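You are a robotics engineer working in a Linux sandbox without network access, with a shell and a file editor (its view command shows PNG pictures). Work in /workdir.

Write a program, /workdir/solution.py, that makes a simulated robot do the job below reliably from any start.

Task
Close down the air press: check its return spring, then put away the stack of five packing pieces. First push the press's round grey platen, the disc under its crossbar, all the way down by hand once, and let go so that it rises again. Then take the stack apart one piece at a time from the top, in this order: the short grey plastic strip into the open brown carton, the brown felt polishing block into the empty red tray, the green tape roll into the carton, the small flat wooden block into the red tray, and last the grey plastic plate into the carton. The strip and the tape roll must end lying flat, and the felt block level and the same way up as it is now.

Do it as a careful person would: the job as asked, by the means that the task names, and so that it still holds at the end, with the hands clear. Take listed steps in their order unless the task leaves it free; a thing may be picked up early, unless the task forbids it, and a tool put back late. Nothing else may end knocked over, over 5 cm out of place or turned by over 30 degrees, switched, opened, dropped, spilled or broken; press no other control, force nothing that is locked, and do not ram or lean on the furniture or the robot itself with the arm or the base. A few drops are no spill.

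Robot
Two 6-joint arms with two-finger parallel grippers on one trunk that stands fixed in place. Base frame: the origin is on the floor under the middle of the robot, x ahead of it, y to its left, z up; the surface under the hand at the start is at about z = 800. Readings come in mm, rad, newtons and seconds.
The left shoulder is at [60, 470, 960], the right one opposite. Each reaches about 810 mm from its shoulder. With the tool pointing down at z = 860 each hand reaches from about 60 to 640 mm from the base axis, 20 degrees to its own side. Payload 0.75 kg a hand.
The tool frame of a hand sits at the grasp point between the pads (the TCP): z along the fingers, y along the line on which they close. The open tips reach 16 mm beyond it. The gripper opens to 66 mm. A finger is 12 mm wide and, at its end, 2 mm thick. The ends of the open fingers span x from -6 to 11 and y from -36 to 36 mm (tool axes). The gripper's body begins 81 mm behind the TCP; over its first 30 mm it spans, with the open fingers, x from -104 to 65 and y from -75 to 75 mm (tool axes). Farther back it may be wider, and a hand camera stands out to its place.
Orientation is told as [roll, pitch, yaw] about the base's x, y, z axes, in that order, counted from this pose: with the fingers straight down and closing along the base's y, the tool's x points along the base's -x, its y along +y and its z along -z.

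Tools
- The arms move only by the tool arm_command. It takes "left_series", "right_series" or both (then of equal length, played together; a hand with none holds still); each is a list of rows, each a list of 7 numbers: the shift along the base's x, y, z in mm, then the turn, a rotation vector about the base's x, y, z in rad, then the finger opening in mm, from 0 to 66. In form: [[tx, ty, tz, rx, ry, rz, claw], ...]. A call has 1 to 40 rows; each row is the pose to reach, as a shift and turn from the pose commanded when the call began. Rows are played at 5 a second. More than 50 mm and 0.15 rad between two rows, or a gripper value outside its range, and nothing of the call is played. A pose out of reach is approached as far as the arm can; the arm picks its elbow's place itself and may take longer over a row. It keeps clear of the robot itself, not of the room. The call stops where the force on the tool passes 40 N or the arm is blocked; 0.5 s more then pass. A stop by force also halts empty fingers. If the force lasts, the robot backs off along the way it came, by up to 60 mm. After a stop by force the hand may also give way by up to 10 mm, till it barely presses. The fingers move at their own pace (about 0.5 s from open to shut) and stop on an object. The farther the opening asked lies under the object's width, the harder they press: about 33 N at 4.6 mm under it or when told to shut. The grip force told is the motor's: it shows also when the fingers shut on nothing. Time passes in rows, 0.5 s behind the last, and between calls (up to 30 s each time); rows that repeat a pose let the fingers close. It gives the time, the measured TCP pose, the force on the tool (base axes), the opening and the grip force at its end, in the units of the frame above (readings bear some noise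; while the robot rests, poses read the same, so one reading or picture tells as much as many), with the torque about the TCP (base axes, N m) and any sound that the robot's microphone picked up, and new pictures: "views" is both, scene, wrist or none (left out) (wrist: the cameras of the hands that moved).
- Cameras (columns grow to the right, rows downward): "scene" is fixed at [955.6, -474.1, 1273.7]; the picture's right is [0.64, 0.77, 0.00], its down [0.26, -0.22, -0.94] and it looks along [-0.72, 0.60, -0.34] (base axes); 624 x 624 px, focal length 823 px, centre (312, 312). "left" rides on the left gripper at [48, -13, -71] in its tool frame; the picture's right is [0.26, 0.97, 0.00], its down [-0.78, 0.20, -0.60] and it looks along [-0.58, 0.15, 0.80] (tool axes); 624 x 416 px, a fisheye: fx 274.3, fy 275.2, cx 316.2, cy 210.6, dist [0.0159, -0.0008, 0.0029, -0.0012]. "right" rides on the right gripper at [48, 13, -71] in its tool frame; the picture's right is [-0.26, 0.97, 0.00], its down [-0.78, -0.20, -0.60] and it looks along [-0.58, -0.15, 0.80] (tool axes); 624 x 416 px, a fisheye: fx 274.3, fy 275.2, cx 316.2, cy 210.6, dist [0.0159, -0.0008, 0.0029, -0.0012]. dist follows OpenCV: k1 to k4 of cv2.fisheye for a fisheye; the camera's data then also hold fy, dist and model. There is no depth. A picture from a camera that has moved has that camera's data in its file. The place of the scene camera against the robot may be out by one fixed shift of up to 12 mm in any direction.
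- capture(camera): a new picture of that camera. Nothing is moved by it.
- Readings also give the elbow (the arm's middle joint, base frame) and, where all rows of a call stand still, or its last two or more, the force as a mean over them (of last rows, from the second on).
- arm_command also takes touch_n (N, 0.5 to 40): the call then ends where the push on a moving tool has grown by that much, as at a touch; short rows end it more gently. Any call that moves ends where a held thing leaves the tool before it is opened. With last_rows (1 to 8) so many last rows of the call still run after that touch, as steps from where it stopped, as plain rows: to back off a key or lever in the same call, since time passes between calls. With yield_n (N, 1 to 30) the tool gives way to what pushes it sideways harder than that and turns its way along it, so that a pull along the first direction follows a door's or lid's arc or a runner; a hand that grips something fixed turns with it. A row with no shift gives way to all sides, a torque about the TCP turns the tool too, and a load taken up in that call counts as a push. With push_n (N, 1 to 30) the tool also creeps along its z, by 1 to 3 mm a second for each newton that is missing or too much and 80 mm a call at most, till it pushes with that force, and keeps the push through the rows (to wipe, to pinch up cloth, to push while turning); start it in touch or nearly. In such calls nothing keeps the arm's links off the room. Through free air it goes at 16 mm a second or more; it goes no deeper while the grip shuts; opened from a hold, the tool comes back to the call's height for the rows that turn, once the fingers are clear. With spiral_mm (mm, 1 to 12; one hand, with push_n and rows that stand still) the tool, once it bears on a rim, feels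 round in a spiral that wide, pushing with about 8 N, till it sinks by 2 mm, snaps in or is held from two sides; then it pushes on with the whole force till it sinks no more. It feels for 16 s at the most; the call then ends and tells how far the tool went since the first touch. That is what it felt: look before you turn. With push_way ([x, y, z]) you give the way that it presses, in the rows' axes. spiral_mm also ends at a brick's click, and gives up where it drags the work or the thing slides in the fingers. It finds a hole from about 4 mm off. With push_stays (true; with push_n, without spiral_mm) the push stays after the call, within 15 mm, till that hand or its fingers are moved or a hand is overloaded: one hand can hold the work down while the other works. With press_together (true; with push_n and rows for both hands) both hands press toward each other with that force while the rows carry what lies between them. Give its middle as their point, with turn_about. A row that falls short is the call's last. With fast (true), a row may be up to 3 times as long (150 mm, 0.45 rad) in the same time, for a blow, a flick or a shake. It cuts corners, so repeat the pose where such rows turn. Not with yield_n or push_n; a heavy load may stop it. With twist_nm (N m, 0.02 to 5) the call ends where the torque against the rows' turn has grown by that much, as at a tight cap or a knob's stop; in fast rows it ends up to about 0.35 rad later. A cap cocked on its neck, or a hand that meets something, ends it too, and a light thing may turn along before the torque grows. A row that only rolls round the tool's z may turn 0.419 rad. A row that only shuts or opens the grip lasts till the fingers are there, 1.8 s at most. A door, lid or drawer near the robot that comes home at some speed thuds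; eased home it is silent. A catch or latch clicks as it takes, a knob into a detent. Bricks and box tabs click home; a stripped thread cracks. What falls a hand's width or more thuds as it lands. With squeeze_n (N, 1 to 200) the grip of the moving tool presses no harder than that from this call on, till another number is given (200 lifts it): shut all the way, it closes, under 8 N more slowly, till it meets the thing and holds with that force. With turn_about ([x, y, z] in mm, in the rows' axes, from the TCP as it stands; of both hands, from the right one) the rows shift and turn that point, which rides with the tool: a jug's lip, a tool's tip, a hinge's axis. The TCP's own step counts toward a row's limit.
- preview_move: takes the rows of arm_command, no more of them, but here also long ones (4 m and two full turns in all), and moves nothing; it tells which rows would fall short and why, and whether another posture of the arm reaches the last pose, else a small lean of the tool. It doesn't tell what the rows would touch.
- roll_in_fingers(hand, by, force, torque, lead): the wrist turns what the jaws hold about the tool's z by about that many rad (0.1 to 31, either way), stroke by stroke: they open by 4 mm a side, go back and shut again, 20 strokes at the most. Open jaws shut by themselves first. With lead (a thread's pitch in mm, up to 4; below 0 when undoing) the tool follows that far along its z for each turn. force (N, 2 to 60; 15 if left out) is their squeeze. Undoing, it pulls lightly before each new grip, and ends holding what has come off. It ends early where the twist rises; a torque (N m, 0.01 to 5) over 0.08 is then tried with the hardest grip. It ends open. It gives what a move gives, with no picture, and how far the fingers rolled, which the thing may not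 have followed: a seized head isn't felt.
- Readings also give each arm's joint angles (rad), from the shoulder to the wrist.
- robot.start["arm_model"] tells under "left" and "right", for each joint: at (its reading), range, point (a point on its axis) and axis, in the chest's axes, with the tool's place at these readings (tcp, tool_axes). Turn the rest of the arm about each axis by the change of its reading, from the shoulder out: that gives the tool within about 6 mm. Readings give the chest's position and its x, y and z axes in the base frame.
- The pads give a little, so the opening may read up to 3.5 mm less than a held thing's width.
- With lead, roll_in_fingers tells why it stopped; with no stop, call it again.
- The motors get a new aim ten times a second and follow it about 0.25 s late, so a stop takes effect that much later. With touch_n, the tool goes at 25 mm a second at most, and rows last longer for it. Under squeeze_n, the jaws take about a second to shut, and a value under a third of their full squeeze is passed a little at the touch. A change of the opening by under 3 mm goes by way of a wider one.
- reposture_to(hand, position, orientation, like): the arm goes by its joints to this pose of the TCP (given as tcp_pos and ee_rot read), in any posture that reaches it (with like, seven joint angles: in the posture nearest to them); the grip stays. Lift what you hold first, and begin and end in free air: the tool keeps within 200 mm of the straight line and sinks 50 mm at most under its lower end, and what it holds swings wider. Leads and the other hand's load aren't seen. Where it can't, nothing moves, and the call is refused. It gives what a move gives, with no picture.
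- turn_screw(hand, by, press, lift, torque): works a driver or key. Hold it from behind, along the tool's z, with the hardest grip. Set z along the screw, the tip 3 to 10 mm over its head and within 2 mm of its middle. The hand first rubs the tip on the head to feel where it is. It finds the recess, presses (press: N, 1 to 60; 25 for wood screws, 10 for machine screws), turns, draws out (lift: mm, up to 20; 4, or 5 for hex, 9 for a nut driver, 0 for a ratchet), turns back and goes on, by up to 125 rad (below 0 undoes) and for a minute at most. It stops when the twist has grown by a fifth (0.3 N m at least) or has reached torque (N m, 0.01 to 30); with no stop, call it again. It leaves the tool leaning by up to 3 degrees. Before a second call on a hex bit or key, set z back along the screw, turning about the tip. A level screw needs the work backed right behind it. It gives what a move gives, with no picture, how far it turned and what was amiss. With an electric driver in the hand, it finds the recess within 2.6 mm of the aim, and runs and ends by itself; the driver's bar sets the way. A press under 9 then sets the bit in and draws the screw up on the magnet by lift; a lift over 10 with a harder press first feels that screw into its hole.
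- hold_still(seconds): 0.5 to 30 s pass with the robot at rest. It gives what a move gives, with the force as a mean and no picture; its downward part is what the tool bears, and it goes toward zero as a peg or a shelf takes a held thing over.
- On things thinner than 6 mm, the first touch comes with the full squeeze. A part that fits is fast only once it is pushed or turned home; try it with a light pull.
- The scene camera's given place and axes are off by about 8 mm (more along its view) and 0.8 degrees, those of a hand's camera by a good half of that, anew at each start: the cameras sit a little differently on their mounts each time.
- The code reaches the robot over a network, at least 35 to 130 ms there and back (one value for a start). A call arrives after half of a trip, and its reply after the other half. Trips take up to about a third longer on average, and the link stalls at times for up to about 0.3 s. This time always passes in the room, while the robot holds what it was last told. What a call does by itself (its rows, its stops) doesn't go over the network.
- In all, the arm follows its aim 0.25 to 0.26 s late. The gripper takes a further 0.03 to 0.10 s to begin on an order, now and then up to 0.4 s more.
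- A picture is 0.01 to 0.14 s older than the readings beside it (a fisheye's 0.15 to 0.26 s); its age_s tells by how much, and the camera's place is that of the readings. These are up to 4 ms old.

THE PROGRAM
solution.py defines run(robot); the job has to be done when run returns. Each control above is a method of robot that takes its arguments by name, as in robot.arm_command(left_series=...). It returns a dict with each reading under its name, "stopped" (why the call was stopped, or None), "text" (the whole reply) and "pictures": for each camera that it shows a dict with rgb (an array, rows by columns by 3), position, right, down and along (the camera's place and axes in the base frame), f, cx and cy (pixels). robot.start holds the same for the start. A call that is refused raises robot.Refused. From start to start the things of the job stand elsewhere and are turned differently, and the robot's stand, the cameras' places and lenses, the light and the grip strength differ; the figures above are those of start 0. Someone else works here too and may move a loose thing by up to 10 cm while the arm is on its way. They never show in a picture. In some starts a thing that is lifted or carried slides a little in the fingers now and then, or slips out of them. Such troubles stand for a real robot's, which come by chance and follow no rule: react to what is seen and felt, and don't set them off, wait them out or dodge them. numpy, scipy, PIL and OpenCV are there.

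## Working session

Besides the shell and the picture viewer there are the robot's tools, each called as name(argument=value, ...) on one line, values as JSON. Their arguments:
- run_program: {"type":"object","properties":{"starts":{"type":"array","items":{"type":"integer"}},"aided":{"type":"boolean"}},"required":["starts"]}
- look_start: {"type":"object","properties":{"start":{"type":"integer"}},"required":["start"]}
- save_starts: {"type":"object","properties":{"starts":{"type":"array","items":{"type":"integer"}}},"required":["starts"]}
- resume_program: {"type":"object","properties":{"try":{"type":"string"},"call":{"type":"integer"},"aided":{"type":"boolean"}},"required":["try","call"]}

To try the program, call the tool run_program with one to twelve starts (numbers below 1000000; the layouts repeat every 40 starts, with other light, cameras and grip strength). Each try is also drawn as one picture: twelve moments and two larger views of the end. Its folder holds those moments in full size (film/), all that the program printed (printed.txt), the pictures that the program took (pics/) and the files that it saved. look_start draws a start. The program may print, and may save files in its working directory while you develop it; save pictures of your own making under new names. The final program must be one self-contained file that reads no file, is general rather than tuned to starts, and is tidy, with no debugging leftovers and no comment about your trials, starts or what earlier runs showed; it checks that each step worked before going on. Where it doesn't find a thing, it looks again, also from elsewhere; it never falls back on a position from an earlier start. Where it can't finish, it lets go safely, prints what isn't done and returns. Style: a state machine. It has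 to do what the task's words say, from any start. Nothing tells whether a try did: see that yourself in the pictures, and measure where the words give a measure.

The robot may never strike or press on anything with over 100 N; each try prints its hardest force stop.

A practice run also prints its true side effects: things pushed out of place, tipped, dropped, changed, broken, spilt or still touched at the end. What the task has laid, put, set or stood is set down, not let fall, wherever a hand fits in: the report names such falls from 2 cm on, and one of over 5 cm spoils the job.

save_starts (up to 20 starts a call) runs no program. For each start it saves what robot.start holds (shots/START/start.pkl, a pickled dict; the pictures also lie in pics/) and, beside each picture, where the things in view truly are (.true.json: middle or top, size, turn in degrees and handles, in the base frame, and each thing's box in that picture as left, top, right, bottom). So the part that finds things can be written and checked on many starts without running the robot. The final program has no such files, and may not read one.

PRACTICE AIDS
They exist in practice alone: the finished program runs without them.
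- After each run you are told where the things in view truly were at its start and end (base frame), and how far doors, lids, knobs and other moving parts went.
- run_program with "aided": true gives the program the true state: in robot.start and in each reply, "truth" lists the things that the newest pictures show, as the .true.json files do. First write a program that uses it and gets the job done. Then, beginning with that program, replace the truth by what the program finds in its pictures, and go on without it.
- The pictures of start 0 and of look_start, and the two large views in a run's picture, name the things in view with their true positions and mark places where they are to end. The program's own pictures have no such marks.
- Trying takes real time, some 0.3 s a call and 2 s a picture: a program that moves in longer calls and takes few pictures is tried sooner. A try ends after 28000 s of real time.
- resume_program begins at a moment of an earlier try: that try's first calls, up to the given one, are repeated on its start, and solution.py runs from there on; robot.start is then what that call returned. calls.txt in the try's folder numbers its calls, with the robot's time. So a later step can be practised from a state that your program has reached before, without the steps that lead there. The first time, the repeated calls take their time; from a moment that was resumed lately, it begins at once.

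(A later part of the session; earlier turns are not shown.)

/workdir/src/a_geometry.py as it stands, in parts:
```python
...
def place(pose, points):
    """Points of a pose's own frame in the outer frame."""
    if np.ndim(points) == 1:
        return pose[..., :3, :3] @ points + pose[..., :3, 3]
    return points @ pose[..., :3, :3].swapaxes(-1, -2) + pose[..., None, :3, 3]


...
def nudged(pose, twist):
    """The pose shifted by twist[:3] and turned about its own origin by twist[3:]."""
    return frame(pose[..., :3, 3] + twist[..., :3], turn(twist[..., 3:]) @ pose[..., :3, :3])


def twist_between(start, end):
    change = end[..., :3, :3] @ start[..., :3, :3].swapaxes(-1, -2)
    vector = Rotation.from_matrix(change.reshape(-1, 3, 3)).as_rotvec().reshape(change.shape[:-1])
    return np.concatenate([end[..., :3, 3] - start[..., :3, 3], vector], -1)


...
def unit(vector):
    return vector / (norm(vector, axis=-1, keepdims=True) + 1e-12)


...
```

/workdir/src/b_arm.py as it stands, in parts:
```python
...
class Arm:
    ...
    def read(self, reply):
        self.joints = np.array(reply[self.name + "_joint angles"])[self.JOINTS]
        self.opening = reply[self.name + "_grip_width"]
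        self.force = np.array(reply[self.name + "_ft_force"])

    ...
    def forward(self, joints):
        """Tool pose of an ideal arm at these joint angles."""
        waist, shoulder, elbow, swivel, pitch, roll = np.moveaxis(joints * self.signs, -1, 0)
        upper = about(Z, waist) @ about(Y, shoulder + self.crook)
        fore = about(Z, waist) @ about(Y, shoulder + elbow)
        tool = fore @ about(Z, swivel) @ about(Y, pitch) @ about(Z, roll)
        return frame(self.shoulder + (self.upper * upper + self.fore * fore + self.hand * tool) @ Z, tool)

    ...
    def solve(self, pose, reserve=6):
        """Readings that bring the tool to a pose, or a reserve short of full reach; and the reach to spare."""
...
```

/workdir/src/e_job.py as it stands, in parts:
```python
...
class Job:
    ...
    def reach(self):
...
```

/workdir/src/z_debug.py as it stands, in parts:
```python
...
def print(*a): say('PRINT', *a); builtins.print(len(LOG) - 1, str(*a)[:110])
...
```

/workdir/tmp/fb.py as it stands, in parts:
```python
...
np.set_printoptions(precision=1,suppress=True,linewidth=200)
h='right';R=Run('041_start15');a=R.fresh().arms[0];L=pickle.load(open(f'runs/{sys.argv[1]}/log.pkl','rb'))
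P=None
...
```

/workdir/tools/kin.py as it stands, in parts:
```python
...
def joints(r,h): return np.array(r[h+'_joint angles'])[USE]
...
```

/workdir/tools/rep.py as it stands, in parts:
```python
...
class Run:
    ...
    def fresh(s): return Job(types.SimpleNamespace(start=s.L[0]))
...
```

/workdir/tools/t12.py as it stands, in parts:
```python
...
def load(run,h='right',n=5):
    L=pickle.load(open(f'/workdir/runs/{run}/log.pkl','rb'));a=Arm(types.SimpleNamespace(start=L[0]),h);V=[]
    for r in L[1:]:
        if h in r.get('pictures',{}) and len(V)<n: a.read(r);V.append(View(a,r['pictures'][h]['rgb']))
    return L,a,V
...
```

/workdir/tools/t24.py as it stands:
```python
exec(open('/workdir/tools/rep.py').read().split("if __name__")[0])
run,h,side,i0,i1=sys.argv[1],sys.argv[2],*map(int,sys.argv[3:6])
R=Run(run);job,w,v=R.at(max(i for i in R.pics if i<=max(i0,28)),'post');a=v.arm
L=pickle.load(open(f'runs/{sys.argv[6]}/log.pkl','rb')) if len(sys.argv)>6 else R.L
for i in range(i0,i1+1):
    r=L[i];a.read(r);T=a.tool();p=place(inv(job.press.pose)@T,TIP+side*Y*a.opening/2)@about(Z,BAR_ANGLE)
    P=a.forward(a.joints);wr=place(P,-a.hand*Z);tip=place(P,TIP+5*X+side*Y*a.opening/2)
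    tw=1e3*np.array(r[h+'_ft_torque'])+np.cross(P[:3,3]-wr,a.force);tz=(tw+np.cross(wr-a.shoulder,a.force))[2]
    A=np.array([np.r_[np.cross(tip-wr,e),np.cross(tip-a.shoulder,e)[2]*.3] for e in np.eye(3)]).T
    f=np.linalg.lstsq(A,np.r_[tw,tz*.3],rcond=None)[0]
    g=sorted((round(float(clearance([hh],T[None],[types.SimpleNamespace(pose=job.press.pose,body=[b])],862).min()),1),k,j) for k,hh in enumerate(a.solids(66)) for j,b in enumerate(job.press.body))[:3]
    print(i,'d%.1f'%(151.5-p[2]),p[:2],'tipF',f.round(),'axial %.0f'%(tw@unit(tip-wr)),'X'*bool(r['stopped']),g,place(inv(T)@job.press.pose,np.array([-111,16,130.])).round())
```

```bash
cd /workdir && cat > tmp/fc.py <<'E'
exec(open('/workdir/tools/rep.py').read().split("if __name__")[0])
np.set_printoptions(precision=2,suppress=True,linewidth=200)
R=Run('041_start15');a=R.fresh().arms[0]
for f in sorted(glob.glob('runs/0[0-3]*/log.pkl')):
    L=pickle.load(open(f,'rb'));o=[]
    for r in L[1:]:
        if 'right_series' in r.get('args',{}):
            a.read(r);u=unit(a.reach(a.joints));b=a.joints[2]-a.crook
            if b<.28: o.append('%.2f:%.0f,%.0f%s'%(b,u@a.force,unit(Z-u[2]*u)@a.force,'X'*bool(r['stopped'])+'R'*('reach' in r['text'])))
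            if 'reach' in r['text']: txt=[l for l in r['text'].split('\n') if 'reach' in l]
    if o: print(f[5:16],' '.join(o[:40]))
print(txt)
E
python tmp/fc.py; cat tools/t9.py; for b in 0.25 0.15; do python tools/t9.py "Push.LEAST_BEND=$b" | tail -4; done
```

```text
007_start3/ 0.26:-28,6 0.23:-24,8 0.24:21,5 0.24:10,6 0.26:23,6 0.24:-12,9 0.24:3,10 0.24:-12,12 0.27:-2,11 0.25:-19,14 0.24:-19,16 0.25:17,14 0.24:13,15 0.25:8,15 0.25:-4,17 0.24:25,15 0.25:22,16 0.25:17,18 0.25:15,19 0.26:8,19 0.25:-20,23 0.26:-20,22 0.25:-21,23 0.27:29,19 0.27:-22,24 0.26:-6,26 0.27:14,26 0.28:3,3X
009_start3/ 0.25:2,17 0.25:19,14 0.25:-14,14 0.25:0,16 0.25:-17,19 0.27:25,17 0.27:23,17 0.27:21,17 0.26:-18,19 0.25:-17,18 0.25:23,16 0.25:-16,18 0.25:8,17 0.25:-15,17 0.25:20,15 0.25:16,16 0.25:-7,18 0.25:12,18 0.25:19,17 0.25:-16,17 0.25:23,13 0.25:11,13 0.27:-1,17 0.26:-18,19
010_start9/ 0.26:-32,3 0.25:-32,3 0.24:-29,4 0.20:-28,4 0.15:-24,4 0.08:-14,3 0.10:11,-1 0.10:10,-1 0.08:-13,3 0.04:-6,4 0.04:-7,3R 0.04:-6,3 0.04:-7,3 0.03:-6,4 0.03:-6,4R 0.09:15,-8 0.19:31,-6 0.26:35,-7
011_start3/ 0.26:-29,5 0.26:-28,4 0.11:4,2 0.03:2,3 0.12:-2,1 0.13:-13,2 0.08:-11,5 0.08:-13,5 0.01:-1,-2 0.05:-5,6 0.12:-13,8 0.11:-13,9R 0.09:-4,9 0.07:6,10 0.06:-3,12 -0.01:-1,12 0.04:-5,21 -0.00:-1,19 0.05:-7,23 0.10:-5,24 0.05:-7,24 0.08:5,24 0.09:-3,26 0.11:-8,25R 0.11:-14,27 0.15:-8,25 0.15:0,27 0.15:-0,28R 0.18:-22,29 0.17:-20,28 0.20:-12,27 0.18:-22,27R 0.20:24,25 0.22:-12,26 0.23:30,24 0.23:-22,26R 0.25:-5,5X 0.08:-24,22 0.06:-17,24 0.09:-15,23
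011_start9/ 0.12:13,-1 0.12:14,-2 0.06:-11,3 0.06:13,-8 0.07:13,-7 0.09:-4,-2 0.07:14,-3 0.04:-8,6 0.06:13,-2 0.03:-5,13 0.07:-10,6 0.09:6,8 0.10:-2,10 0.04:-8,14R 0.08:12,14 0.07:-7,18 0.08:-9,18 0.07:14,19 0.08:13,20 0.11:20,20 0.10:-1,22 0.10:-0,22R 0.07:-5,25 0.07:8,25 0.09:11,27 0.13:-5,24 0.13:-5,24R 0.15:23,23 0.15:17,23 0.14:19,24 0.13:-0,26 0.15:20,26 0.15:15,26R 0.17:29,26 0.20:25,5X 0.04:-6,15 0.04:8,12 0.10:19,12 0.08:1,13 0.07:-4,15R
020_start1/ 0.27:-25,4 0.27:-5,5
020_start3/ 0.26:-25,3 0.18:-24,5 0.25:-14,3X 0.16:17,-3 0.16:15,-2
021_start1/ 0.08:-2,-6
022_start3/ 0.09:17,-9
023_start3/ 0.09:10,-9
024_start3/ 0.08:4,-9 0.28:-11,-2
025_start3/ 0.04:5,-8 0.08:-11,5R
027_start2/ 0.24:-3,1 0.24:-4,1 0.25:-32,3 0.25:-30,3
027_start3/ 0.20:15,0 0.20:15,-0
039_start0/ 0.26:9,4
["right hand out of reach, approached as far as the arm can: row 1 (row 1: the arm can't take that pose from this posture; short by 0.0 mm and 0.052 rad)"]
exec(open('/workdir/tools/dev.py').read())
CASES=[('left',(651,-43)),('left',(651,-93)),('right',(651,-93)),('right',(651,-143)),('right',(701,-143)),('right',(701,-93)),('right',(751,-193))]
if len(sys.argv)>1: exec(sys.argv[1])
for hnd,xy in CASES:
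  for sd in (1,-1):
    a=Arm(types.SimpleNamespace(start=start(0)),hnd);press=make_press();press.pose=frame(xy+(800,));t0=time.time()
    p=Push(a,press,sd);P=p.poses(p.CHECKS[0],p.STROKE*p.CHECKS[1]);z=P[[2,-1],:3,2]
    w=[]
    for i,h in enumerate(a.solids(66)):
        for j,b in enumerate(press.body):
            c=clearance([h],P,[types.SimpleNamespace(pose=press.pose,body=[b])],862);w.append((round(float(c.min()),1),i,j,int(c.argmin())))
    print(hnd[0],xy,'%.1f'%p.merit,p.numbers[:3].round(),np.degrees(p.numbers[3:]).round(),'tilt',np.degrees(np.arccos(-z[:,2])).round(),' '.join('%.1f:%d-%d@%d'%x for x in sorted(w)[:4]),flush=True)
r (701, -93) -3.5 [  1. -13.  24.] [ -28. -142.   17.   14.] tilt [65. 44.] -1.9:4-5@8 -0.6:4-1@9 -0.4:3-6@7 -0.2:4-0@9
r (701, -93) -1.3 [-1.  1. 28.] [-28.  21.  25.  14.] tilt [68. 47.] 0.6:4-0@9 0.6:4-5@8 0.8:9-5@9 2.8:0-0@9
r (751, -193) -0.4 [  1. -15.  23.] [ -23. -153.   12.   15.] tilt [60. 40.] 2.0:4-0@9 2.1:4-5@9 2.5:1-0@4 2.9:1-6@5
r (751, -193) 1.8 [-1. -6. 25.] [-25.  13.  23.  18.] tilt [64. 43.] 4.3:4-5@9 4.3:9-5@9 4.5:0-0@9 4.7:4-0@9
r (701, -93) -2.9 [  1. -13.  24.] [ -28. -142.   12.   10.] tilt [63. 43.] -1.2:4-5@8 0.1:4-0@9 0.1:4-1@9 0.9:1-0@4
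r (701, -93) -0.4 [-1. -1. 28.] [-28.  19.  18.   9.] tilt [66. 46.] 1.6:4-5@9 1.7:4-0@9 2.1:9-5@9 3.7:0-0@9
r (751, -193) 0.0 [  1. -15.  22.] [ -24. -153.   11.   11.] tilt [60. 40.] 2.5:1-0@9 2.5:4-0@9 2.6:4-5@9 3.2:1-6@6
r (751, -193) 2.4 [-1. -7. 25.] [-25.  11.  20.  16.] tilt [63. 43.] 4.8:9-5@9 4.9:4-5@9 5.4:0-0@9 5.8:4-0@9
```

```bash
cd /workdir && cat > tmp/fd.py <<'E'
exec(open('/workdir/tools/rep.py').read().split("if __name__")[0])
np.set_printoptions(precision=1,suppress=True,linewidth=200)
h='right';R=Run('041_start15');a=R.fresh().arms[0];L=pickle.load(open(f'runs/{sys.argv[1]}/log.pkl','rb'))
for i,r in enumerate(L):
    a.read(r)
    if i==0 or r['stopped']: P=a.forward(a.joints-(i==0)*np.array([0,.011,.006,0,0,0]));continue
    if h+'_series' not in r['args']: continue
    rows=np.array(r['args'][h+'_series'])[:,:6];P=nudged(P,rows[-1]);u=unit(a.reach(a.joints))
    over=norm(place(P,-a.hand*Z)-a.shoulder)-a.upper-a.fore;b=a.joints[2]-a.crook
    if b<.3: print(i,len(rows),'over %.1f bend %.2f F %.0f,%.0f'%(over,b,u@a.force,unit(Z-u[2]*u)@a.force),'z%.0f'%r['right_tcp_pos'][2],twist_between(P,a.forward(a.joints))*[1,1,1,57,57,57],[l[l.index('short'):] for l in r['text'].split('\n') if 'reach' in l] or '')
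E
python tmp/fd.py 010_start9; python tmp/fd.py 011_start3
```

```text
6 3 over -6.3 bend 0.29 F -32,4 z1258 [-1.7  7.3 -9.6 -0.7  0.1  0.3] 
7 3 over -5.3 bend 0.26 F -32,3 z1258 [ -1.6   8.5 -11.3  -0.8   0.2   0.4] 
8 3 over -4.3 bend 0.25 F -32,3 z1258 [ -1.3   8.5 -12.7  -0.9   0.1   0.4] 
9 3 over -5.3 bend 0.24 F -29,4 z1258 [ -1.    9.1 -11.2  -0.8   0.1   0.4] 
10 3 over -3.3 bend 0.20 F -28,4 z1259 [ -1.3   8.9 -11.5  -0.7   0.2   0.4] 
11 3 over -2.3 bend 0.15 F -24,4 z1260 [ -1.3   8.1 -10.4  -0.8   0.1   0.3] 
12 3 over -1.3 bend 0.08 F -14,3 z1261 [ -1.3   9.  -10.8  -0.8   0.2   0.4] 
13 3 over -2.3 bend 0.10 F 11,-1 z1253 [  0.2  12.  -17.5  -1.3   0.5   0.3] 
14 3 over -0.3 bend 0.10 F 10,-1 z1253 [ -0.3  10.7 -19.5  -1.4   0.6   0.3] 
15 3 over 0.7 bend 0.08 F -13,3 z1260 [ -0.4   7.2 -13.3  -0.9   0.2   0.2] 
16 3 over -0.3 bend 0.04 F -6,4 z1260 [ -0.    7.4 -11.4  -0.8   0.1   0.1] 
17 3 over 1.7 bend 0.04 F -7,3 z1261 [ -0.8   5.7 -11.8  -0.7   0.1   0.1] ['short by 4.0 mm and 0.0 rad)']
18 3 over 2.7 bend 0.04 F -6,3 z1260 [ -0.9   6.2 -14.8  -0.9   0.2   0.2] 
19 3 over 4.7 bend 0.04 F -7,3 z1260 [ -1.6   3.9 -14.4  -0.8   0.1   0.1] 
20 3 over 6.7 bend 0.03 F -6,4 z1260 [ -3.7   3.9 -14.9  -0.8   0.1   0.8] 
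21 3 over 10.7 bend 0.03 F -6,4 z1260 [ -5.    0.8 -17.4  -0.8   0.2   0.8] ['short by 4.0 mm and 0.0 rad)']
22 3 over 9.7 bend 0.09 F 15,-8 z1237 [ -0.6  10.1 -40.7  -2.6   1.2   0.7] 
23 3 over 7.7 bend 0.19 F 31,-6 z1236 [ -0.8  10.  -41.   -2.6   1.2   0.7] 
24 3 over 5.7 bend 0.26 F 35,-7 z1235 [ -0.8   9.5 -40.4  -2.4   1.2   0.6] 
14 17 over -4.5 bend 0.26 F -29,5 z1008 [ -1.6   1.5 -12.1  -0.5   1.    0.1] 
15 2 over -4.5 bend 0.26 F -28,4 z1008 [ -1.5   1.6 -11.2  -0.4   0.9   0.1] 
16 3 over -0.3 bend 0.11 F 4,2 z1000 [ -0.7   0.7 -14.   -0.6   0.9  -0.1] 
17 3 over 0.3 bend 0.03 F 2,3 z999 [-0.6  1.2 -9.5 -0.2  0.6  0. ] 
18 3 over 0.3 bend 0.12 F -2,1 z983 [ -1.2   0.2 -20.   -1.4   1.1   0.1] 
19 2 over 0.3 bend 0.13 F -13,2 z981 [ -1.6   0.3 -22.5  -1.4   1.4   0.1] 
20 3 over 0.9 bend 0.08 F -11,5 z984 [ -2.1   0.2 -11.6  -0.7   0.8   0. ] 
21 3 over 1.6 bend 0.08 F -13,5 z979 [ -2.2  -0.2 -11.   -0.5   0.8   0.2] 
22 3 over 2.2 bend 0.01 F -1,-2 z958 [ -3.2  -1.  -26.2  -1.5   2.   -0.1] 
23 3 over 2.2 bend 0.05 F -5,6 z977 [-1.3 -0.3 -1.2 -0.7 -0.4  0.7] 
24 3 over 2.1 bend 0.12 F -13,8 z975 [-1.  -1.6  2.1 -0.6 -0.7  0.8] 
25 3 over 2.7 bend 0.11 F -13,9 z975 [-0.5 -2.3  8.3 -0.1 -1.3  0.7] ['short by 3.0 mm and 0.0 rad)']
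26 3 over 3.4 bend 0.09 F -4,9 z975 [-0.5 -1.7 15.4  0.2 -2.   0.9] 
27 3 over 4.0 bend 0.07 F 6,10 z975 [-0.5 -1.3 21.1 -0.  -2.7  1.2] 
28 3 over 4.0 bend 0.06 F -3,12 z975 [-0.5 -1.4 27.1 -0.4 -3.3  1.3] 
29 3 over 3.9 bend -0.01 F -1,12 z970 [-0.4 -1.8 29.1 -0.3 -3.5  0.8] 
30 3 over 3.9 bend 0.04 F -5,21 z979 [-0.4 -1.7 42.7  0.1 -4.3  1.1] 
31 3 over 3.8 bend -0.00 F -1,19 z970 [ 0.1 -1.4 39.4  0.1 -4.2  0.8] 
32 3 over 3.7 bend 0.05 F -7,23 z977 [ 0.2 -0.7 53.   0.1 -5.3  1.5] 
33 3 over 3.7 bend 0.10 F -5,24 z970 [ 0.2 -0.3 51.7 -0.1 -5.2  1.7] 
34 3 over 4.3 bend 0.05 F -7,24 z971 [ 0.8 -1.  58.9  1.2 -5.3  1.2] 
35 3 over 4.2 bend 0.08 F 5,24 z968 [ 1.3 -0.9 62.4  1.  -5.7  1.4] 
36 3 over 4.9 bend 0.09 F -3,26 z961 [ 0.8 -0.1 62.2 -0.  -6.3  2. ] 
37 3 over 5.5 bend 0.11 F -8,25 z955 [ 1.2 -1.2 60.5  0.1 -6.2  1.7] ['short by 4.0 mm and 0.017 rad)']
38 3 over 6.2 bend 0.11 F -14,27 z955 [ 1.4 -1.6 67.2  0.3 -6.8  1.6] 
39 3 over 6.8 bend 0.15 F -8,25 z945 [ 0.7 -2.  63.4 -0.3 -6.8  2. ] 
40 3 over 7.5 bend 0.15 F 0,27 z945 [ 1.  -2.3 68.7 -0.4 -7.3  2.2] 
41 3 over 8.1 bend 0.15 F -0,28 z944 [ 1.1 -2.2 74.5 -0.5 -7.7  2.4] ['short by 4.0 mm and 0.0 rad)']
42 3 over 8.8 bend 0.18 F -22,29 z938 [ 0.4 -2.2 73.1 -0.6 -7.8  2.6] 
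43 2 over 8.8 bend 0.17 F -20,28 z938 [ 0.6 -2.1 74.  -0.5 -7.8  2.6] 
44 3 over 9.4 bend 0.20 F -12,27 z931 [ 0.5 -2.  73.3 -0.1 -7.8  2.7] 
45 3 over 10.0 bend 0.18 F -22,27 z931 [ 1.2 -1.4 79.7  0.8 -8.2  2.2] ['short by 4.0 mm and 0.017 rad)']
46 3 over 10.6 bend 0.20 F 24,25 z921 [ 1.5 -1.3 75.9  0.4 -8.2  2.9] 
47 3 over 11.3 bend 0.22 F -12,26 z918 [ 1.4 -1.  80.   0.1 -8.7  3.5] 
48 3 over 11.9 bend 0.23 F 30,24 z914 [ 2.1 -0.8 81.8  0.1 -9.1  3.9] 
49 3 over 12.5 bend 0.23 F -22,26 z914 [ 3.4 -0.9 88.   1.3 -9.2  3.6] ['short by 4.0 mm and 0.017 rad)']
51 3 over -0.2 bend 0.08 F -24,22 z963 [ 0.7  1.3 51.7  2.8 -2.8  0. ] 
52 3 over 0.7 bend 0.06 F -17,24 z969 [ 0.   4.7 65.6  3.1 -4.2  1. ] 
53 3 over 0.8 bend 0.09 F -15,23 z966 [-0.1  7.5 69.1  2.  -5.5  1.8] 
54 3 over 1.6 bend 0.10 F 14,20 z961 [ 0.   9.8 69.   1.2 -6.5  2.7] 
55 3 over 2.3 bend 0.09 F -9,22 z961 [-0.5 10.3 74.6  2.3 -6.4  2.6] 
56 3 over 3.2 bend 0.09 F -10,22 z961 [-1.4 11.2 81.1  3.3 -6.3  2.6] ['short by 5.0 mm and 0.017 rad)']
57 3 over 4.1 bend 0.13 F -12,23 z950 [-3.4 12.8 75.3  3.2 -6.   2.7] 
58 3 over 4.9 bend 0.14 F 17,22 z944 [-4.3 13.4 76.4  3.  -6.5  2.6] 
59 3 over 5.7 bend 0.15 F 15,23 z944 [-5.2 14.5 82.9  3.  -7.3  2.5] ['short by 4.0 mm and 0.017 rad)']
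60 3 over 6.5 bend 0.16 F -12,24 z940 [-6.  14.9 84.3  3.1 -7.3  2.7] 
61 3 over 7.4 bend 0.16 F -12,25 z938 [-6.9 16.3 88.8  3.9 -7.2  2.6] 
62 3 over 8.2 bend 0.18 F 20,23 z929 [-7.8 17.4 86.8  3.4 -7.4  3.2] 
63 3 over 9.0 bend 0.18 F 19,24 z929 [-8.4 18.3 92.2  2.9 -8.1  3.4] ['short by 4.0 mm and 0.017 rad)']
64 3 over 9.8 bend 0.20 F -17,27 z926 [-9.2 18.9 95.4  2.8 -8.6  3.5] 
65 3 over 10.6 bend 0.20 F -21,28 z925 [-9.7 20.2 99.7  3.  -8.9  3.7] 
66 3 over 11.5 bend 0.20 F -20,28 z925 [-10.2  21.8 106.1   3.3  -9.3   3.9] ['short by 4.0 mm and 0.0 rad)']
67 3 over 12.3 bend 0.21 F 16,26 z920 [-10.8  23.4 107.7   3.5  -9.5   4.1] 
69 3 over -0.2 bend 0.07 F -20,23 z965 [ 0.5  2.  52.6  2.7 -3.1  0.1] 
70 3 over -0.0 bend 0.09 F 0,19 z966 [ 0.9  5.6 60.9  2.4 -4.5  1.3] 
71 3 over 0.8 bend 0.09 F -16,21 z966 [ 0.6  6.9 66.6  2.1 -5.4  1.8] 
72 3 over 1.6 bend 0.09 F -13,23 z964 [ 0.4  8.4 69.   1.9 -6.3  2. ] 
73 3 over 2.1 bend 0.09 F -11,22 z964 [-0.2  9.2 58.9  1.3 -6.1  2.4] ['short by 6.0 mm and 0.0 rad)']
74 3 over 2.5 bend 0.09 F -10,20 z964 [-1.5  9.3 50.5  1.3 -5.4  2.5] 
75 3 over 3.0 bend 0.01 F -2,19 z963 [-3.7  7.3 39.   1.3 -3.5  1.8] 
76 3 over 2.9 bend 0.05 F -6,19 z970 [-3.9  5.9 36.5  0.7 -3.6  1.4] 
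77 3 over 2.7 bend -0.01 F -2,11 z962 [-2.2  4.2 18.4 -0.2 -2.7  1.4] 
78 3 over 2.4 bend 0.03 F -2,9 z970 [-1.5  3.2 15.   0.  -2.1  1.4] 
79 3 over 2.2 bend -0.00 F 2,4 z969 [ 0.5  1.5  5.8 -0.6 -1.9  1.2] 
80 3 over 2.0 bend 0.11 F -9,12 z996 [ 1.4 -0.7 21.6  0.1 -3.2  1.2] 
81 3 over 2.5 bend 0.02 F 3,-3 z967 [  0.5  -0.9 -16.8  -0.8   0.3   0.4] 
82 3 over 2.4 bend -0.00 F -1,-6 z962 [ -6.    8.2 -32.   -0.9   1.8   1. ] 
83 3 over 2.2 bend 0.00 F -1,-8 z962 [-12.6  18.5 -40.9  -0.5   2.7   1.6] 
84 3 over 2.0 bend 0.02 F -0,-11 z962 [-19.2  28.9 -50.5  -0.3   3.7   2.3] 
85 3 over 1.8 bend 0.03 F -0,-12 z963 [-25.6  39.8 -59.1   0.1   4.9   3.3] 
86 3 over 1.7 bend 0.15 F 4,-10 z989 [-30.7  50.4 -43.2   1.3   3.3   4.7] 
87 3 over 2.2 bend 0.12 F -24,-12 z987 [-20.2  34.8 -54.7   1.2   4.8   2.9] 
88 3 over 2.7 bend 0.02 F -4,-17 z959 [-13.2  18.9 -91.1   0.4   8.7   0.2] 
90 3 over -0.6 bend 0.04 F 1,-1 z977 [  4.6  -7.8 -15.7  -1.2   1.3  -1. ] 
91 3 over -0.8 bend 0.10 F -15,4 z988 [ -1.8  -2.2 -15.3  -0.3   2.3  -0.9] 
92 3 over -0.2 bend -0.01 F -1,-9 z967 [ -1.    0.7 -45.8  -1.4   3.9  -0.6] 
93 3 over -0.4 bend 0.00 F 1,-9 z982 [ -0.1   1.2 -40.   -1.1   3.5  -0.5] 
94 3 over -0.6 bend -0.00 F -0,-9 z992 [  1.8  -1.1 -40.1  -1.2   3.7  -0.8] 
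95 3 over -0.8 bend 0.01 F 1,-9 z1000 [  1.9  -0.4 -42.2  -1.3   4.   -0.8] 
96 3 over -1.0 bend -0.03 F -5,-9 z1007 [  2.4  -0.4 -44.2  -1.6   4.2  -0.8] 
97 2 over -1.0 bend -0.02 F -4,-8 z1013 [  2.2  -0.4 -40.   -1.3   3.9  -0.8] 
98 24 over -53.5 bend -0.16 F 23,3 z1045 [ 75.2  12.8 -36.3   0.4   1.3  -1.4] ['short by 5.0 mm and 0.0 rad)']
99 2 over -53.5 bend -0.16 F 21,4 z1045 [ 75.2  12.8 -36.3   0.4   1.3  -1.4] 
```

```bash
cd /workdir && cat > tools/ik.py <<'E'
exec(open('/workdir/tools/rep.py').read().split("if __name__")[0])
import math
np.set_printoptions(precision=1,suppress=True,linewidth=200)
a=Run('041_start15').fresh().arms[0];h='right'
def rz(t): c,s=math.cos(t),math.sin(t);return np.array([[c,-s,0],[s,c,0],[0,0,1.]])
def ry(t): c,s=math.cos(t),math.sin(t);return np.array([[c,0,s],[0,1.,0],[-s,0,c]])
def fk(q):
    w,s,e,sw,p,r=q*a.signs;W=rz(w);U=W@ry(s+a.crook);F=W@ry(s+e);S=F@rz(sw);T=S@ry(p)@rz(r)
    el=a.shoulder+a.upper*U[:,2];wr=el+a.fore*F[:,2];t=wr+a.hand*T[:,2]
    ax=np.array([Z,W[:,1],W[:,1],F[:,2],S[:,1],T[:,2]])*a.signs[:,None];pt=np.array([a.shoulder,a.shoulder,el,wr,wr,wr])
    return t,T,np.vstack([np.cross(ax,t-pt).T/1e3,ax.T])
def ik(q,P,lam,w,tp,tr,n,nmin=0):
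    for it in range(n):
        t,T,J=fk(q);M=P[:3,:3]@T.T;er=.5*np.array([M[2,1]-M[1,2],M[0,2]-M[2,0],M[1,0]-M[0,1]]);ep=(P[:3,3]-t)/1e3
        if it>=nmin and ep@ep<tp*tp*1e-6 and er@er<tr*tr: break
        J[3:]*=w;q=q+J.T@np.linalg.solve(J@J.T+lam*lam*np.eye(6),np.r_[ep,w*er])
    return q
def poses(L,i0,i1,P):
    for i in range(i0,i1):
        r=L[i]
        if h+'_series' not in r['args']: continue
        rows=np.vstack([np.zeros(6),np.array(r['args'][h+'_series'])[:,:6]]);rr=np.zeros((2*len(rows)-2,6));rr[1::2]=rows[1:];rr[::2]=(rows[1:]+rows[:-1])/2
        Ps=nudged(P,rr);P=Ps[-1];yield i,r,Ps
if __name__=='__main__':
  for run in sys.argv[1:]:
    L=pickle.load(open(f'runs/{run}/log.pkl','rb'));n=next((i for i,r in enumerate(L) if i and r['stopped']),len(L))
    a.read(L[0]);q0=a.joints-np.array([0,.011,.006,0,0,0]);print(run,n)
    for i,r,Ps in poses(L,1,min(n,75),a.forward(q0)):
        a.read(r);d=norm(place(Ps,-a.hand*Z)-a.shoulder,axis=1);b=a.joints[2]-a.crook;u=unit(a.reach(a.joints))
        if i>23: print(i,len(Ps)//2,'dreach %.1f last %.1f  err %.2f bend %.2f F %.0f,%.0f'%(d[-1]-d0,d[-1]-d[max(-7,-len(d))],d[-1]-norm(a.reach(a.joints-[0,0,.007,0,0,0])),b,u@a.force,unit(Z-u[2]*u)@a.force))
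        d0=d[-1]
E
python tools/ik.py 046_start89
```

```text
046_start89 63
24 40 dreach 177.7 last 12.5  err 2.79 bend 0.72 F -26,4
25 8 dreach -25.8 last -9.6  err -0.21 bend 0.91 F 8,3
26 2 dreach 0.0 last 0.0  err 0.45 bend 0.91 F 8,3
27 10 dreach 27.1 last 5.7  err 0.09 bend 0.68 F -13,3
28 2 dreach 0.0 last 0.0  err 0.09 bend 0.68 F -11,3
29 7 dreach 0.9 last 0.3  err 0.79 bend 0.67 F -21,4
30 3 dreach 0.5 last 0.5  err 1.32 bend 0.67 F -14,4
31 3 dreach 0.6 last 0.6  err 1.88 bend 0.67 F -14,4
32 3 dreach 0.6 last 0.6  err 2.26 bend 0.67 F -23,2
33 3 dreach -3.8 last -2.9  err -2.03 bend 0.67 F -15,18
34 12 dreach 5.6 last 1.2  err -2.01 bend 0.61 F -5,21
35 6 dreach -6.9 last -3.8  err -2.45 bend 0.68 F -4,26
36 12 dreach 6.0 last 1.1  err -2.04 bend 0.62 F 5,29
37 13 dreach 3.6 last 1.3  err 1.16 bend 0.61 F -5,-8
38 5 dreach -3.8 last 0.5  err 0.34 bend 0.64 F 11,-8
39 7 dreach -4.1 last -0.9  err -0.09 bend 0.68 F -5,4
40 3 dreach 2.2 last 1.9  err 1.03 bend 0.67 F -22,4
41 3 dreach -3.6 last -2.8  err -1.68 bend 0.68 F -5,18
42 12 dreach 7.2 last 1.2  err -2.01 bend 0.60 F 25,22
43 7 dreach -6.5 last -3.4  err -2.19 bend 0.67 F 8,24
44 12 dreach 5.3 last 1.1  err -2.60 bend 0.61 F 10,30
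45 13 dreach 3.5 last 1.4  err 0.30 bend 0.60 F -6,-6
46 5 dreach -4.5 last 0.2  err 0.34 bend 0.65 F 31,-6
47 8 dreach -8.5 last -1.8  err -1.05 bend 0.72 F -2,4
48 3 dreach 2.0 last 1.8  err 0.98 bend 0.72 F -16,4
49 3 dreach -2.2 last -2.1  err -1.18 bend 0.72 F -6,19
50 12 dreach 12.0 last 1.9  err -1.79 bend 0.59 F 2,23
51 8 dreach -13.5 last -5.3  err -2.66 bend 0.72 F 3,25
52 12 dreach 11.0 last 2.0  err -2.74 bend 0.61 F 12,27
53 13 dreach -1.6 last 0.5  err -0.01 bend 0.65 F 10,-8
54 5 dreach -3.2 last 0.2  err -0.15 bend 0.69 F 32,-8
55 7 dreach 1.4 last 0.6  err 1.42 bend 0.69 F -14,4
56 3 dreach 1.9 last 1.9  err 0.55 bend 0.66 F -30,4
57 3 dreach -1.5 last -1.2  err -0.08 bend 0.67 F 30,-7
58 3 dreach -0.4 last -0.2  err -0.67 bend 0.67 F -10,5
59 3 dreach 0.4 last 0.3  err -0.06 bend 0.67 F 19,-7
60 3 dreach -3.9 last -2.9  err -0.39 bend 0.70 F 22,15
61 8 dreach 10.7 last 1.9  err -1.71 bend 0.58 F -15,24
62 7 dreach -10.5 last -3.7  err -2.34 bend 0.68 F 5,21
```

```bash
cd /workdir && cat > tools/ik2.py <<'E'
exec(open('/workdir/tools/ik.py').read().split("if __name__=='__main__':\n  for run")[0])
DATA=[]
for run,skip in (('041_start42',range(29,35)),('046_start89',[*range(33,38),*range(41,46),*range(49,54),*range(60,64)]),('010_start9',[]),('011_start3',range(23,99))):
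    L=pickle.load(open(f'runs/{run}/log.pkl','rb'));n=next((i for i,r in enumerate(L) if i and (r['stopped'] or 'out of reach' in r['text'])),len(L))
    a.read(L[0]);q0=a.joints-np.array([0,.011,.006,0,0,0]);S=[]
    for i,r,Ps in poses(L,1,min(n,90),a.forward(q0)): a.read(r);S.append((Ps,a.joints.copy(),i not in skip))
    DATA.append((q0,S))
def sim(par,show=False):
    out=[]
    for q0,S in DATA:
        q=q0.copy();m=q.copy();A=[];B=[];I=[]
        for Ps,meas,ok in S:
            for P in Ps:
                q=ik(q,P,*par);ld=np.ones(6);ld[1]=(a.upper*math.sin(q[1]+a.crook)+a.fore*math.sin(q[1]+q[2]))/500
                s=(.4+.6*ld)*a.STICTION;m=np.clip(m,q-s,q+s)
            if ok:
                J=fk(meas)[2];A.append(np.c_[np.linalg.solve(J.T@J+1e-4*np.eye(6),J.T),np.diag(ld)[:,1:3],np.diag(m-q)]);B.append(meas-q);I.append(meas[2]-a.crook)
        A=np.array(A);B=np.array(B);w=np.ones((len(B),6))
        for _ in range(4):
            x=np.linalg.lstsq((A*w[...,None]).reshape(-1,14),(B*w).ravel(),rcond=None)[0];r=(B-A@x)*1e3;w=1/np.sqrt(1+(r/3)**2)
        out.append(abs(r).mean(0))
        if show: print(x[:8]*1e3,x[8:],out[-1])
    return np.array(out)
if __name__=='__main__':
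    for par in eval(sys.argv[1]):
        o=sim(par,len(sys.argv)>2);print(par,'%.2f'%o.mean(),o.mean(1),o.mean(0),flush=True)
E
time python tools/ik2.py "[(.01,.3,.05,1e-4,30)]+[(l,w,t,r,30) for l in (.05,) for w in (.3,1) for t in (.5,1,2) for r in (.005,.01,.02)]"
```

```text
(0.01, 0.3, 0.05, 0.0001, 30) 261.34 [341.9 689.4   7.9   6.1] [   1.3    6.    11.3    4.2    6.5 1538.8]
(0.05, 0.3, 0.5, 0.005, 30) 266.28 [342.1 707.4   8.8   6.8] [  37.2   30.5   53.7   66.1  101.6 1308.7]
(0.05, 0.3, 0.5, 0.01, 30) 266.28 [342.1 707.4   8.8   6.8] [  37.2   30.5   53.7   66.1  101.6 1308.7]
(0.05, 0.3, 0.5, 0.02, 30) 266.28 [342.1 707.4   8.8   6.8] [  37.2   30.5   53.7   66.1  101.6 1308.7]
(0.05, 0.3, 1, 0.005, 30) 266.10 [342.2 709.3   5.8   7.1] [  40.    30.    51.7   67.3  101.7 1305.9]
(0.05, 0.3, 1, 0.01, 30) 266.10 [342.2 709.3   5.8   7.1] [  40.    30.    51.7   67.3  101.7 1305.9]
(0.05, 0.3, 1, 0.02, 30) 266.10 [342.2 709.3   5.8   7.1] [  40.    30.    51.7   67.3  101.7 1305.9]
(0.05, 0.3, 2, 0.005, 30) 265.97 [342.4 709.1   4.2   8.2] [  41.8   30.    46.7   65.6   97.4 1314.2]
(0.05, 0.3, 2, 0.01, 30) 265.69 [342.4 708.2   4.2   7.9] [  39.4   29.8   47.8   65.5   97.7 1313.9]
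(0.05, 0.3, 2, 0.02, 30) 265.73 [342.6 708.2   4.2   7.9] [  39.4   29.8   47.8   65.5   97.9 1313.9]
(0.05, 1, 0.5, 0.005, 30) 266.69 [342.  709.7   8.6   6.5] [  39.5   30.9   56.5   67.7   99.9 1305.7]
(0.05, 1, 0.5, 0.01, 30) 266.69 [342.  709.7   8.6   6.5] [  39.5   30.9   56.5   67.7   99.9 1305.7]
(0.05, 1, 0.5, 0.02, 30) 266.69 [342.  709.7   8.6   6.5] [  39.5   30.9   56.5   67.7   99.9 1305.7]
(0.05, 1, 1, 0.005, 30) 266.68 [342.2 711.2   6.1   7.3] [  41.4   30.6   55.7   69.   101.  1302.4]
(0.05, 1, 1, 0.01, 30) 266.67 [342.2 711.2   6.1   7.3] [  41.4   30.6   55.7   69.   101.  1302.4]
(0.05, 1, 1, 0.02, 30) 266.67 [342.2 711.2   6.1   7.3] [  41.4   30.6   55.7   69.   101.  1302.4]
(0.05, 1, 2, 0.005, 30) 265.95 [342.2 711.1   3.9   6.6] [  44.9   30.3   46.4   67.9   97.9 1308.3]
(0.05, 1, 2, 0.01, 30) 265.71 [342.2 710.1   3.9   6.6] [  43.3   30.    46.5   67.5   98.9 1308.1]
(0.05, 1, 2, 0.02, 30) 265.74 [342.3 710.1   3.9   6.6] [  43.4   30.    46.5   67.5   99.  1308.1]
real	0m8.452s
user	0m8.336s
sys	0m0.118s
```

```bash
cd /workdir && python - <<'E'
s=open('tools/ik.py').read()
s=s.replace("Ps=nudged(P,rr);","Ps=nudged(P,rr);K=nudged(P,rows);Ps[::2]=nudged(K[:-1],twist_between(K[:-1],K[1:])/2);")
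open('tools/ik.py','w').write(s)
E
time python tools/ik2.py "[(.01,.3,.05,1e-4,30)]+[(l,w,t,r,30) for l in (.05,) for w in (.3,1) for t in (.5,1,2) for r in (.005,.01,.02)]"
```

```text
(0.01, 0.3, 0.05, 0.0001, 30) 5.05 [2.7 3.5 7.9 6.1] [ 1.1  4.9 10.2  3.6  5.4  5. ]
(0.05, 0.3, 0.5, 0.005, 30) 5.57 [2.9 3.8 8.8 6.8] [ 1.1  5.5 11.4  3.9  6.   5.5]
(0.05, 0.3, 0.5, 0.01, 30) 5.57 [2.9 3.8 8.8 6.8] [ 1.1  5.5 11.4  3.9  6.   5.5]
(0.05, 0.3, 0.5, 0.02, 30) 5.57 [2.9 3.8 8.8 6.8] [ 1.1  5.5 11.4  3.9  6.   5.5]
(0.05, 0.3, 1, 0.005, 30) 4.94 [3.  3.9 5.8 7.1] [1.1 4.7 9.7 3.6 5.4 5.2]
(0.05, 0.3, 1, 0.01, 30) 4.94 [3.  3.9 5.8 7.1] [1.1 4.7 9.7 3.6 5.4 5.2]
(0.05, 0.3, 1, 0.02, 30) 4.94 [3.  3.9 5.8 7.1] [1.1 4.7 9.7 3.6 5.4 5.2]
(0.05, 0.3, 2, 0.005, 30) 4.87 [3.2 3.9 4.2 8.2] [1.1 4.6 9.3 3.6 5.3 5.3]
(0.05, 0.3, 2, 0.01, 30) 4.79 [3.2 3.9 4.2 7.9] [1.1 4.6 9.1 3.6 5.2 5.3]
(0.05, 0.3, 2, 0.02, 30) 4.82 [3.3 3.9 4.2 7.9] [1.1 4.6 9.1 3.6 5.2 5.3]
(0.05, 1, 0.5, 0.005, 30) 5.35 [2.8 3.6 8.6 6.5] [ 1.1  5.2 11.   3.7  5.7  5.3]
(0.05, 1, 0.5, 0.01, 30) 5.35 [2.8 3.6 8.6 6.5] [ 1.1  5.2 11.   3.7  5.7  5.3]
(0.05, 1, 0.5, 0.02, 30) 5.35 [2.8 3.6 8.6 6.5] [ 1.1  5.2 11.   3.7  5.7  5.3]
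(0.05, 1, 1, 0.005, 30) 4.98 [3.  3.6 6.1 7.3] [ 1.1  4.8 10.1  3.5  5.3  5.1]
(0.05, 1, 1, 0.01, 30) 4.98 [3.  3.6 6.1 7.3] [ 1.1  4.8 10.1  3.5  5.3  5.1]
(0.05, 1, 1, 0.02, 30) 4.98 [3.  3.6 6.1 7.3] [ 1.1  4.8 10.1  3.5  5.3  5.1]
(0.05, 1, 2, 0.005, 30) 4.28 [2.9 3.7 3.9 6.6] [1.1 4.1 8.1 3.3 4.5 4.6]
(0.05, 1, 2, 0.01, 30) 4.28 [3.  3.7 3.9 6.6] [1.1 4.1 8.1 3.2 4.5 4.6]
(0.05, 1, 2, 0.02, 30) 4.30 [3.  3.7 3.9 6.6] [1.1 4.1 8.1 3.3 4.6 4.6]
real	0m7.921s
user	0m7.856s
sys	0m0.131s
```

```bash
cd /workdir && (python tools/ik2.py "[(l,w,t,r,n,m) for l in (.01,.03,.06,.1) for w in (.3,1) for t,r in ((.1,.001),(1,.01),(2,.02),(3,.02)) for n in (3,60) for m in (0,)]" > tmp/o1 & python tools/ik2.py "[(l,w,t,r,n,m) for l in (.01,.03,.06,.1) for w in (.3,1) for t,r in ((1,.01),(2,.02),(3,.02)) for n in (60,) for m in (1,2)]" > tmp/o2; wait); cat tmp/o1 tmp/o2 | sort -t')' -k2 -n | head -14
```

```text
(0.06, 1, 2, 0.02, 60, 1) 4.21 [2.8 3.4 4.7 6. ] [1.  4.4 7.8 3.3 4.6 4.2]
(0.06, 1, 2, 0.02, 60, 2) 4.25 [2.7 3.4 4.6 6.3] [1.  4.2 8.  3.4 4.7 4.2]
(0.1, 1, 2, 0.02, 60, 2) 4.25 [2.8 3.4 4.7 6.1] [0.9 4.5 7.8 3.3 4.6 4.3]
(0.06, 0.3, 0.1, 0.001, 3, 0) 4.35 [2.7 3.5 4.6 6.7] [1.  4.2 8.3 3.4 4.8 4.4]
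(0.06, 1, 0.1, 0.001, 3, 0) 4.35 [2.7 3.4 4.7 6.5] [1.  4.2 8.3 3.4 4.7 4.4]
(0.06, 1, 3, 0.02, 60, 2) 4.35 [2.7 3.4 4.6 6.7] [1.  4.3 8.2 3.5 4.8 4.4]
(0.1, 1, 2, 0.02, 60, 1) 4.35 [2.9 3.7 4.8 5.9] [1.  4.4 8.2 3.2 4.8 4.5]
(0.03, 0.3, 1, 0.01, 60, 1) 4.36 [2.7 3.4 4.9 6.5] [1.  4.2 8.3 3.4 4.8 4.3]
(0.03, 1, 2, 0.02, 60, 0) 4.36 [2.8 3.5 4.6 6.5] [1.  4.3 8.3 3.4 4.7 4.5]
(0.06, 0.3, 1, 0.01, 60, 2) 4.36 [2.7 3.4 5.  6.4] [1.  4.3 8.3 3.4 4.9 4.3]
(0.03, 1, 2, 0.02, 3, 0) 4.38 [2.8 3.5 4.6 6.6] [1.  4.3 8.3 3.4 4.7 4.6]
(0.06, 0.3, 2, 0.02, 60, 2) 4.38 [2.7 3.4 4.6 6.9] [0.9 4.4 8.2 3.5 4.8 4.4]
(0.06, 0.3, 3, 0.02, 60, 2) 4.38 [2.7 3.4 4.6 6.9] [0.9 4.4 8.2 3.5 4.8 4.4]
(0.03, 0.3, 2, 0.02, 60, 1) 4.40 [2.7 3.4 4.9 6.6] [1.  4.2 8.4 3.5 4.9 4.5]
```

```bash
cd /workdir && sed -i 's/print(i,.d%.1f.%(151.5-p\[2\]),p\[:2\],/u=unit(a.reach(a.joints));print(i,"d%.1f b%.2f F%.0f,%.0f"%(151.5-p[2],a.joints[2]-a.crook,u@a.force,unit(Z-u[2]*u)@a.force),p[:2],"tilt%.0f"%np.degrees(np.arccos(-T[2,2])),/' tools/t24.py; python tools/t24.py 046_start99 right -1 29 55; grep -A8 ' push ' runs/046_start99/notes.txt | head -3
```

```text
29 d-10.9 b0.41 F7,-3 [-3.6 29.7] tilt66 tipF [ 4.  4. -2.] axial 110  [(16.4, 0, 4), (17.5, 0, 0), (21.3, 6, 6)] [ 70. -20. -51.]
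30 d-5.4 b0.43 F32,-6 [-5.6 29.1] tilt65 tipF [20. 15. -0.] axial 345  [(16.0, 0, 4), (17.3, 0, 0), (20.3, 6, 6)] [ 65. -20. -52.]
31 d-8.4 b0.43 F38,-10 [-4.5 28.9] tilt66 tipF [24. 17. -3.] axial 351  [(15.8, 0, 4), (16.8, 0, 0), (19.6, 6, 5)] [ 67. -20. -53.]
32 d-0.7 b0.47 F30,14 [-5.9 28.8] tilt65 tipF [16. 14. 18.] axial 340  [(16.6, 0, 4), (17.6, 0, 0), (18.1, 6, 6)] [ 60. -19. -54.]
33 d24.3 b0.27 F-12,3 [-7.8 27.6] tilt45 tipF [-8. -5. -2.] axial -222 X [(10.2, 0, 0), (11.6, 6, 5), (11.9, 7, 10)] [ 58.  -4. -46.]
34 d21.9 b0.49 F13,18 [-6.5 29.2] tilt64 tipF [ 6.  4. 18.] axial 247  [(12.1, 0, 5), (16.3, 0, 6), (17.5, 4, 5)] [ 43. -27. -62.]
35 d25.8 b0.40 F25,1 [-5.1 27.7] tilt56 tipF [14. 10.  6.] axial 385 X [(15.1, 6, 6), (15.5, 6, 5), (18.2, 0, 5)] [ 49. -18. -60.]
36 d21.5 b0.47 F12,17 [-5.5 28.3] tilt64 tipF [10.  5. 17.] axial 236  [(12.1, 0, 5), (16.8, 0, 6), (17.8, 6, 5)] [ 43. -27. -63.]
37 d64.5 b0.38 F4,25 [-10.1  29.3] tilt44 tipF [ 2.  1. 28.] axial -408  [(4.3, 0, 0), (5.3, 4, 5), (6.3, 4, 0)] [ 30.  -9. -72.]
38 d-11.8 b0.35 F-4,-6 [ 0.  27.2] tilt66 tipF [-1. -2. -6.] axial -171  [(13.0, 0, 4), (15.7, 0, 0), (21.4, 6, 5)] [ 72. -21. -56.]
39 d-41.1 b0.38 F11,-8 [-2.7 37. ] tilt68 tipF [ 9.  6. -5.] axial 79  [(21.4, 0, 4), (24.5, 0, 0), (26.1, 1, 12)] [ 95. -19. -38.]
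40 d-8.5 b0.45 F18,-0 [-5.5 32.5] tilt65 tipF [9. 9. 3.] axial 251  [(18.4, 0, 4), (19.9, 0, 0), (22.8, 6, 5)] [ 68. -22. -48.]
41 d-15.9 b0.42 F-34,6 [-5.6 29.5] tilt65 tipF [-22. -15.  -1.] axial -415  [(14.7, 0, 4), (17.5, 0, 0), (23.3, 6, 5)] [ 75. -19. -47.]
42 d-12.0 b0.43 F12,2 [-4.3 30.2] tilt65 tipF [6. 6. 4.] axial 309  [(16.1, 0, 4), (18.4, 0, 0), (22.1, 6, 5)] [ 72. -20. -49.]
43 d-7.0 b0.43 F-31,5 [-5.8 27.7] tilt64 tipF [-19. -14.  -0.] axial -401  [(14.5, 0, 4), (16.0, 0, 0), (20.0, 6, 6)] [ 68. -19. -51.]
44 d-10.5 b0.41 F12,3 [-4.4 28. ] tilt65 tipF [7. 4. 4.] axial 252  [(14.1, 0, 4), (16.6, 0, 0), (21.9, 6, 5)] [ 71. -20. -51.]
45 d-5.0 b0.42 F33,-9 [-5.3 29.9] tilt64 tipF [23. 16. -1.] axial 245  [(16.3, 0, 4), (18.5, 0, 0), (21.6, 6, 5)] [ 67. -21. -51.]
46 d-1.9 b0.43 F12,16 [-5.1 30.4] tilt64 tipF [ 2.  6. 17.] axial 316  [(17.6, 0, 4), (18.7, 0, 0), (21.4, 6, 6)] [ 64. -22. -52.]
47 d75.8 b0.38 F-14,1 [-19.3  38.1] tilt40 tipF [-8. -5. -3.] axial -226 X [(-2.0, 4, 5), (3.7, 4, 6), (5.6, 0, 6)] [ 21. -16. -71.]
48 d30.9 b0.42 F-23,-17 [-9.2 31.3] tilt60 tipF [-13.  -9. -22.] axial 343  [(7.1, 0, 5), (12.3, 0, 6), (13.2, 4, 5)] [ 39. -33. -61.]
49 d35.4 b0.46 F-21,1 [-9.  31.5] tilt61 tipF [-13. -11.  -1.] axial -346 X [(5.6, 0, 5), (7.6, 0, 6), (9.1, 4, 5)] [ 34. -33. -64.]
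50 d27.8 b0.42 F-27,1 [-9.5 32.7] tilt60 tipF [-15. -13.  -3.] axial -285 X [(10.2, 0, 5), (15.4, 0, 6), (16.3, 4, 5)] [ 41. -33. -58.]
51 d32.4 b0.43 F-23,2 [-9.7 30.7] tilt61 tipF [-14. -10.  -1.] axial -279 X [(6.1, 0, 5), (10.7, 0, 6), (11.7, 4, 5)] [ 37. -32. -62.]
52 d28.0 b0.42 F-27,2 [-10.1  31.9] tilt60 tipF [-16. -12.  -2.] axial -265 X [(9.7, 0, 5), (14.9, 0, 6), (15.9, 4, 5)] [ 41. -32. -59.]
53 d31.9 b0.44 F-21,-19 [-9.1 29.9] tilt61 tipF [-12.  -8. -21.] axial -145  [(6.7, 0, 5), (11.1, 0, 6), (12.3, 4, 5)] [ 38. -31. -63.]
54 d33.9 b0.45 F1,-21 [-9.4 28.7] tilt61 tipF [ -2.   2. -18.] axial -13  [(7.0, 0, 5), (9.3, 0, 6), (10.5, 4, 5)] [ 36. -30. -64.]
55 d33.9 b0.45 F28,-22 [-9.6 28.1] tilt61 tipF [ 17.  13. -18.] axial 441  [(7.0, 0, 5), (9.0, 0, 6), (10.2, 4, 5)] [ 36. -30. -65.]
29 push right 0.8 [ -1.   -4.7  27.2 -23.1  14.9  23.6  36.8]
32  d-0.7 at -6,29 F30,14
33 STOP stopped in row 12 (right hand): F at 40 N  12
```

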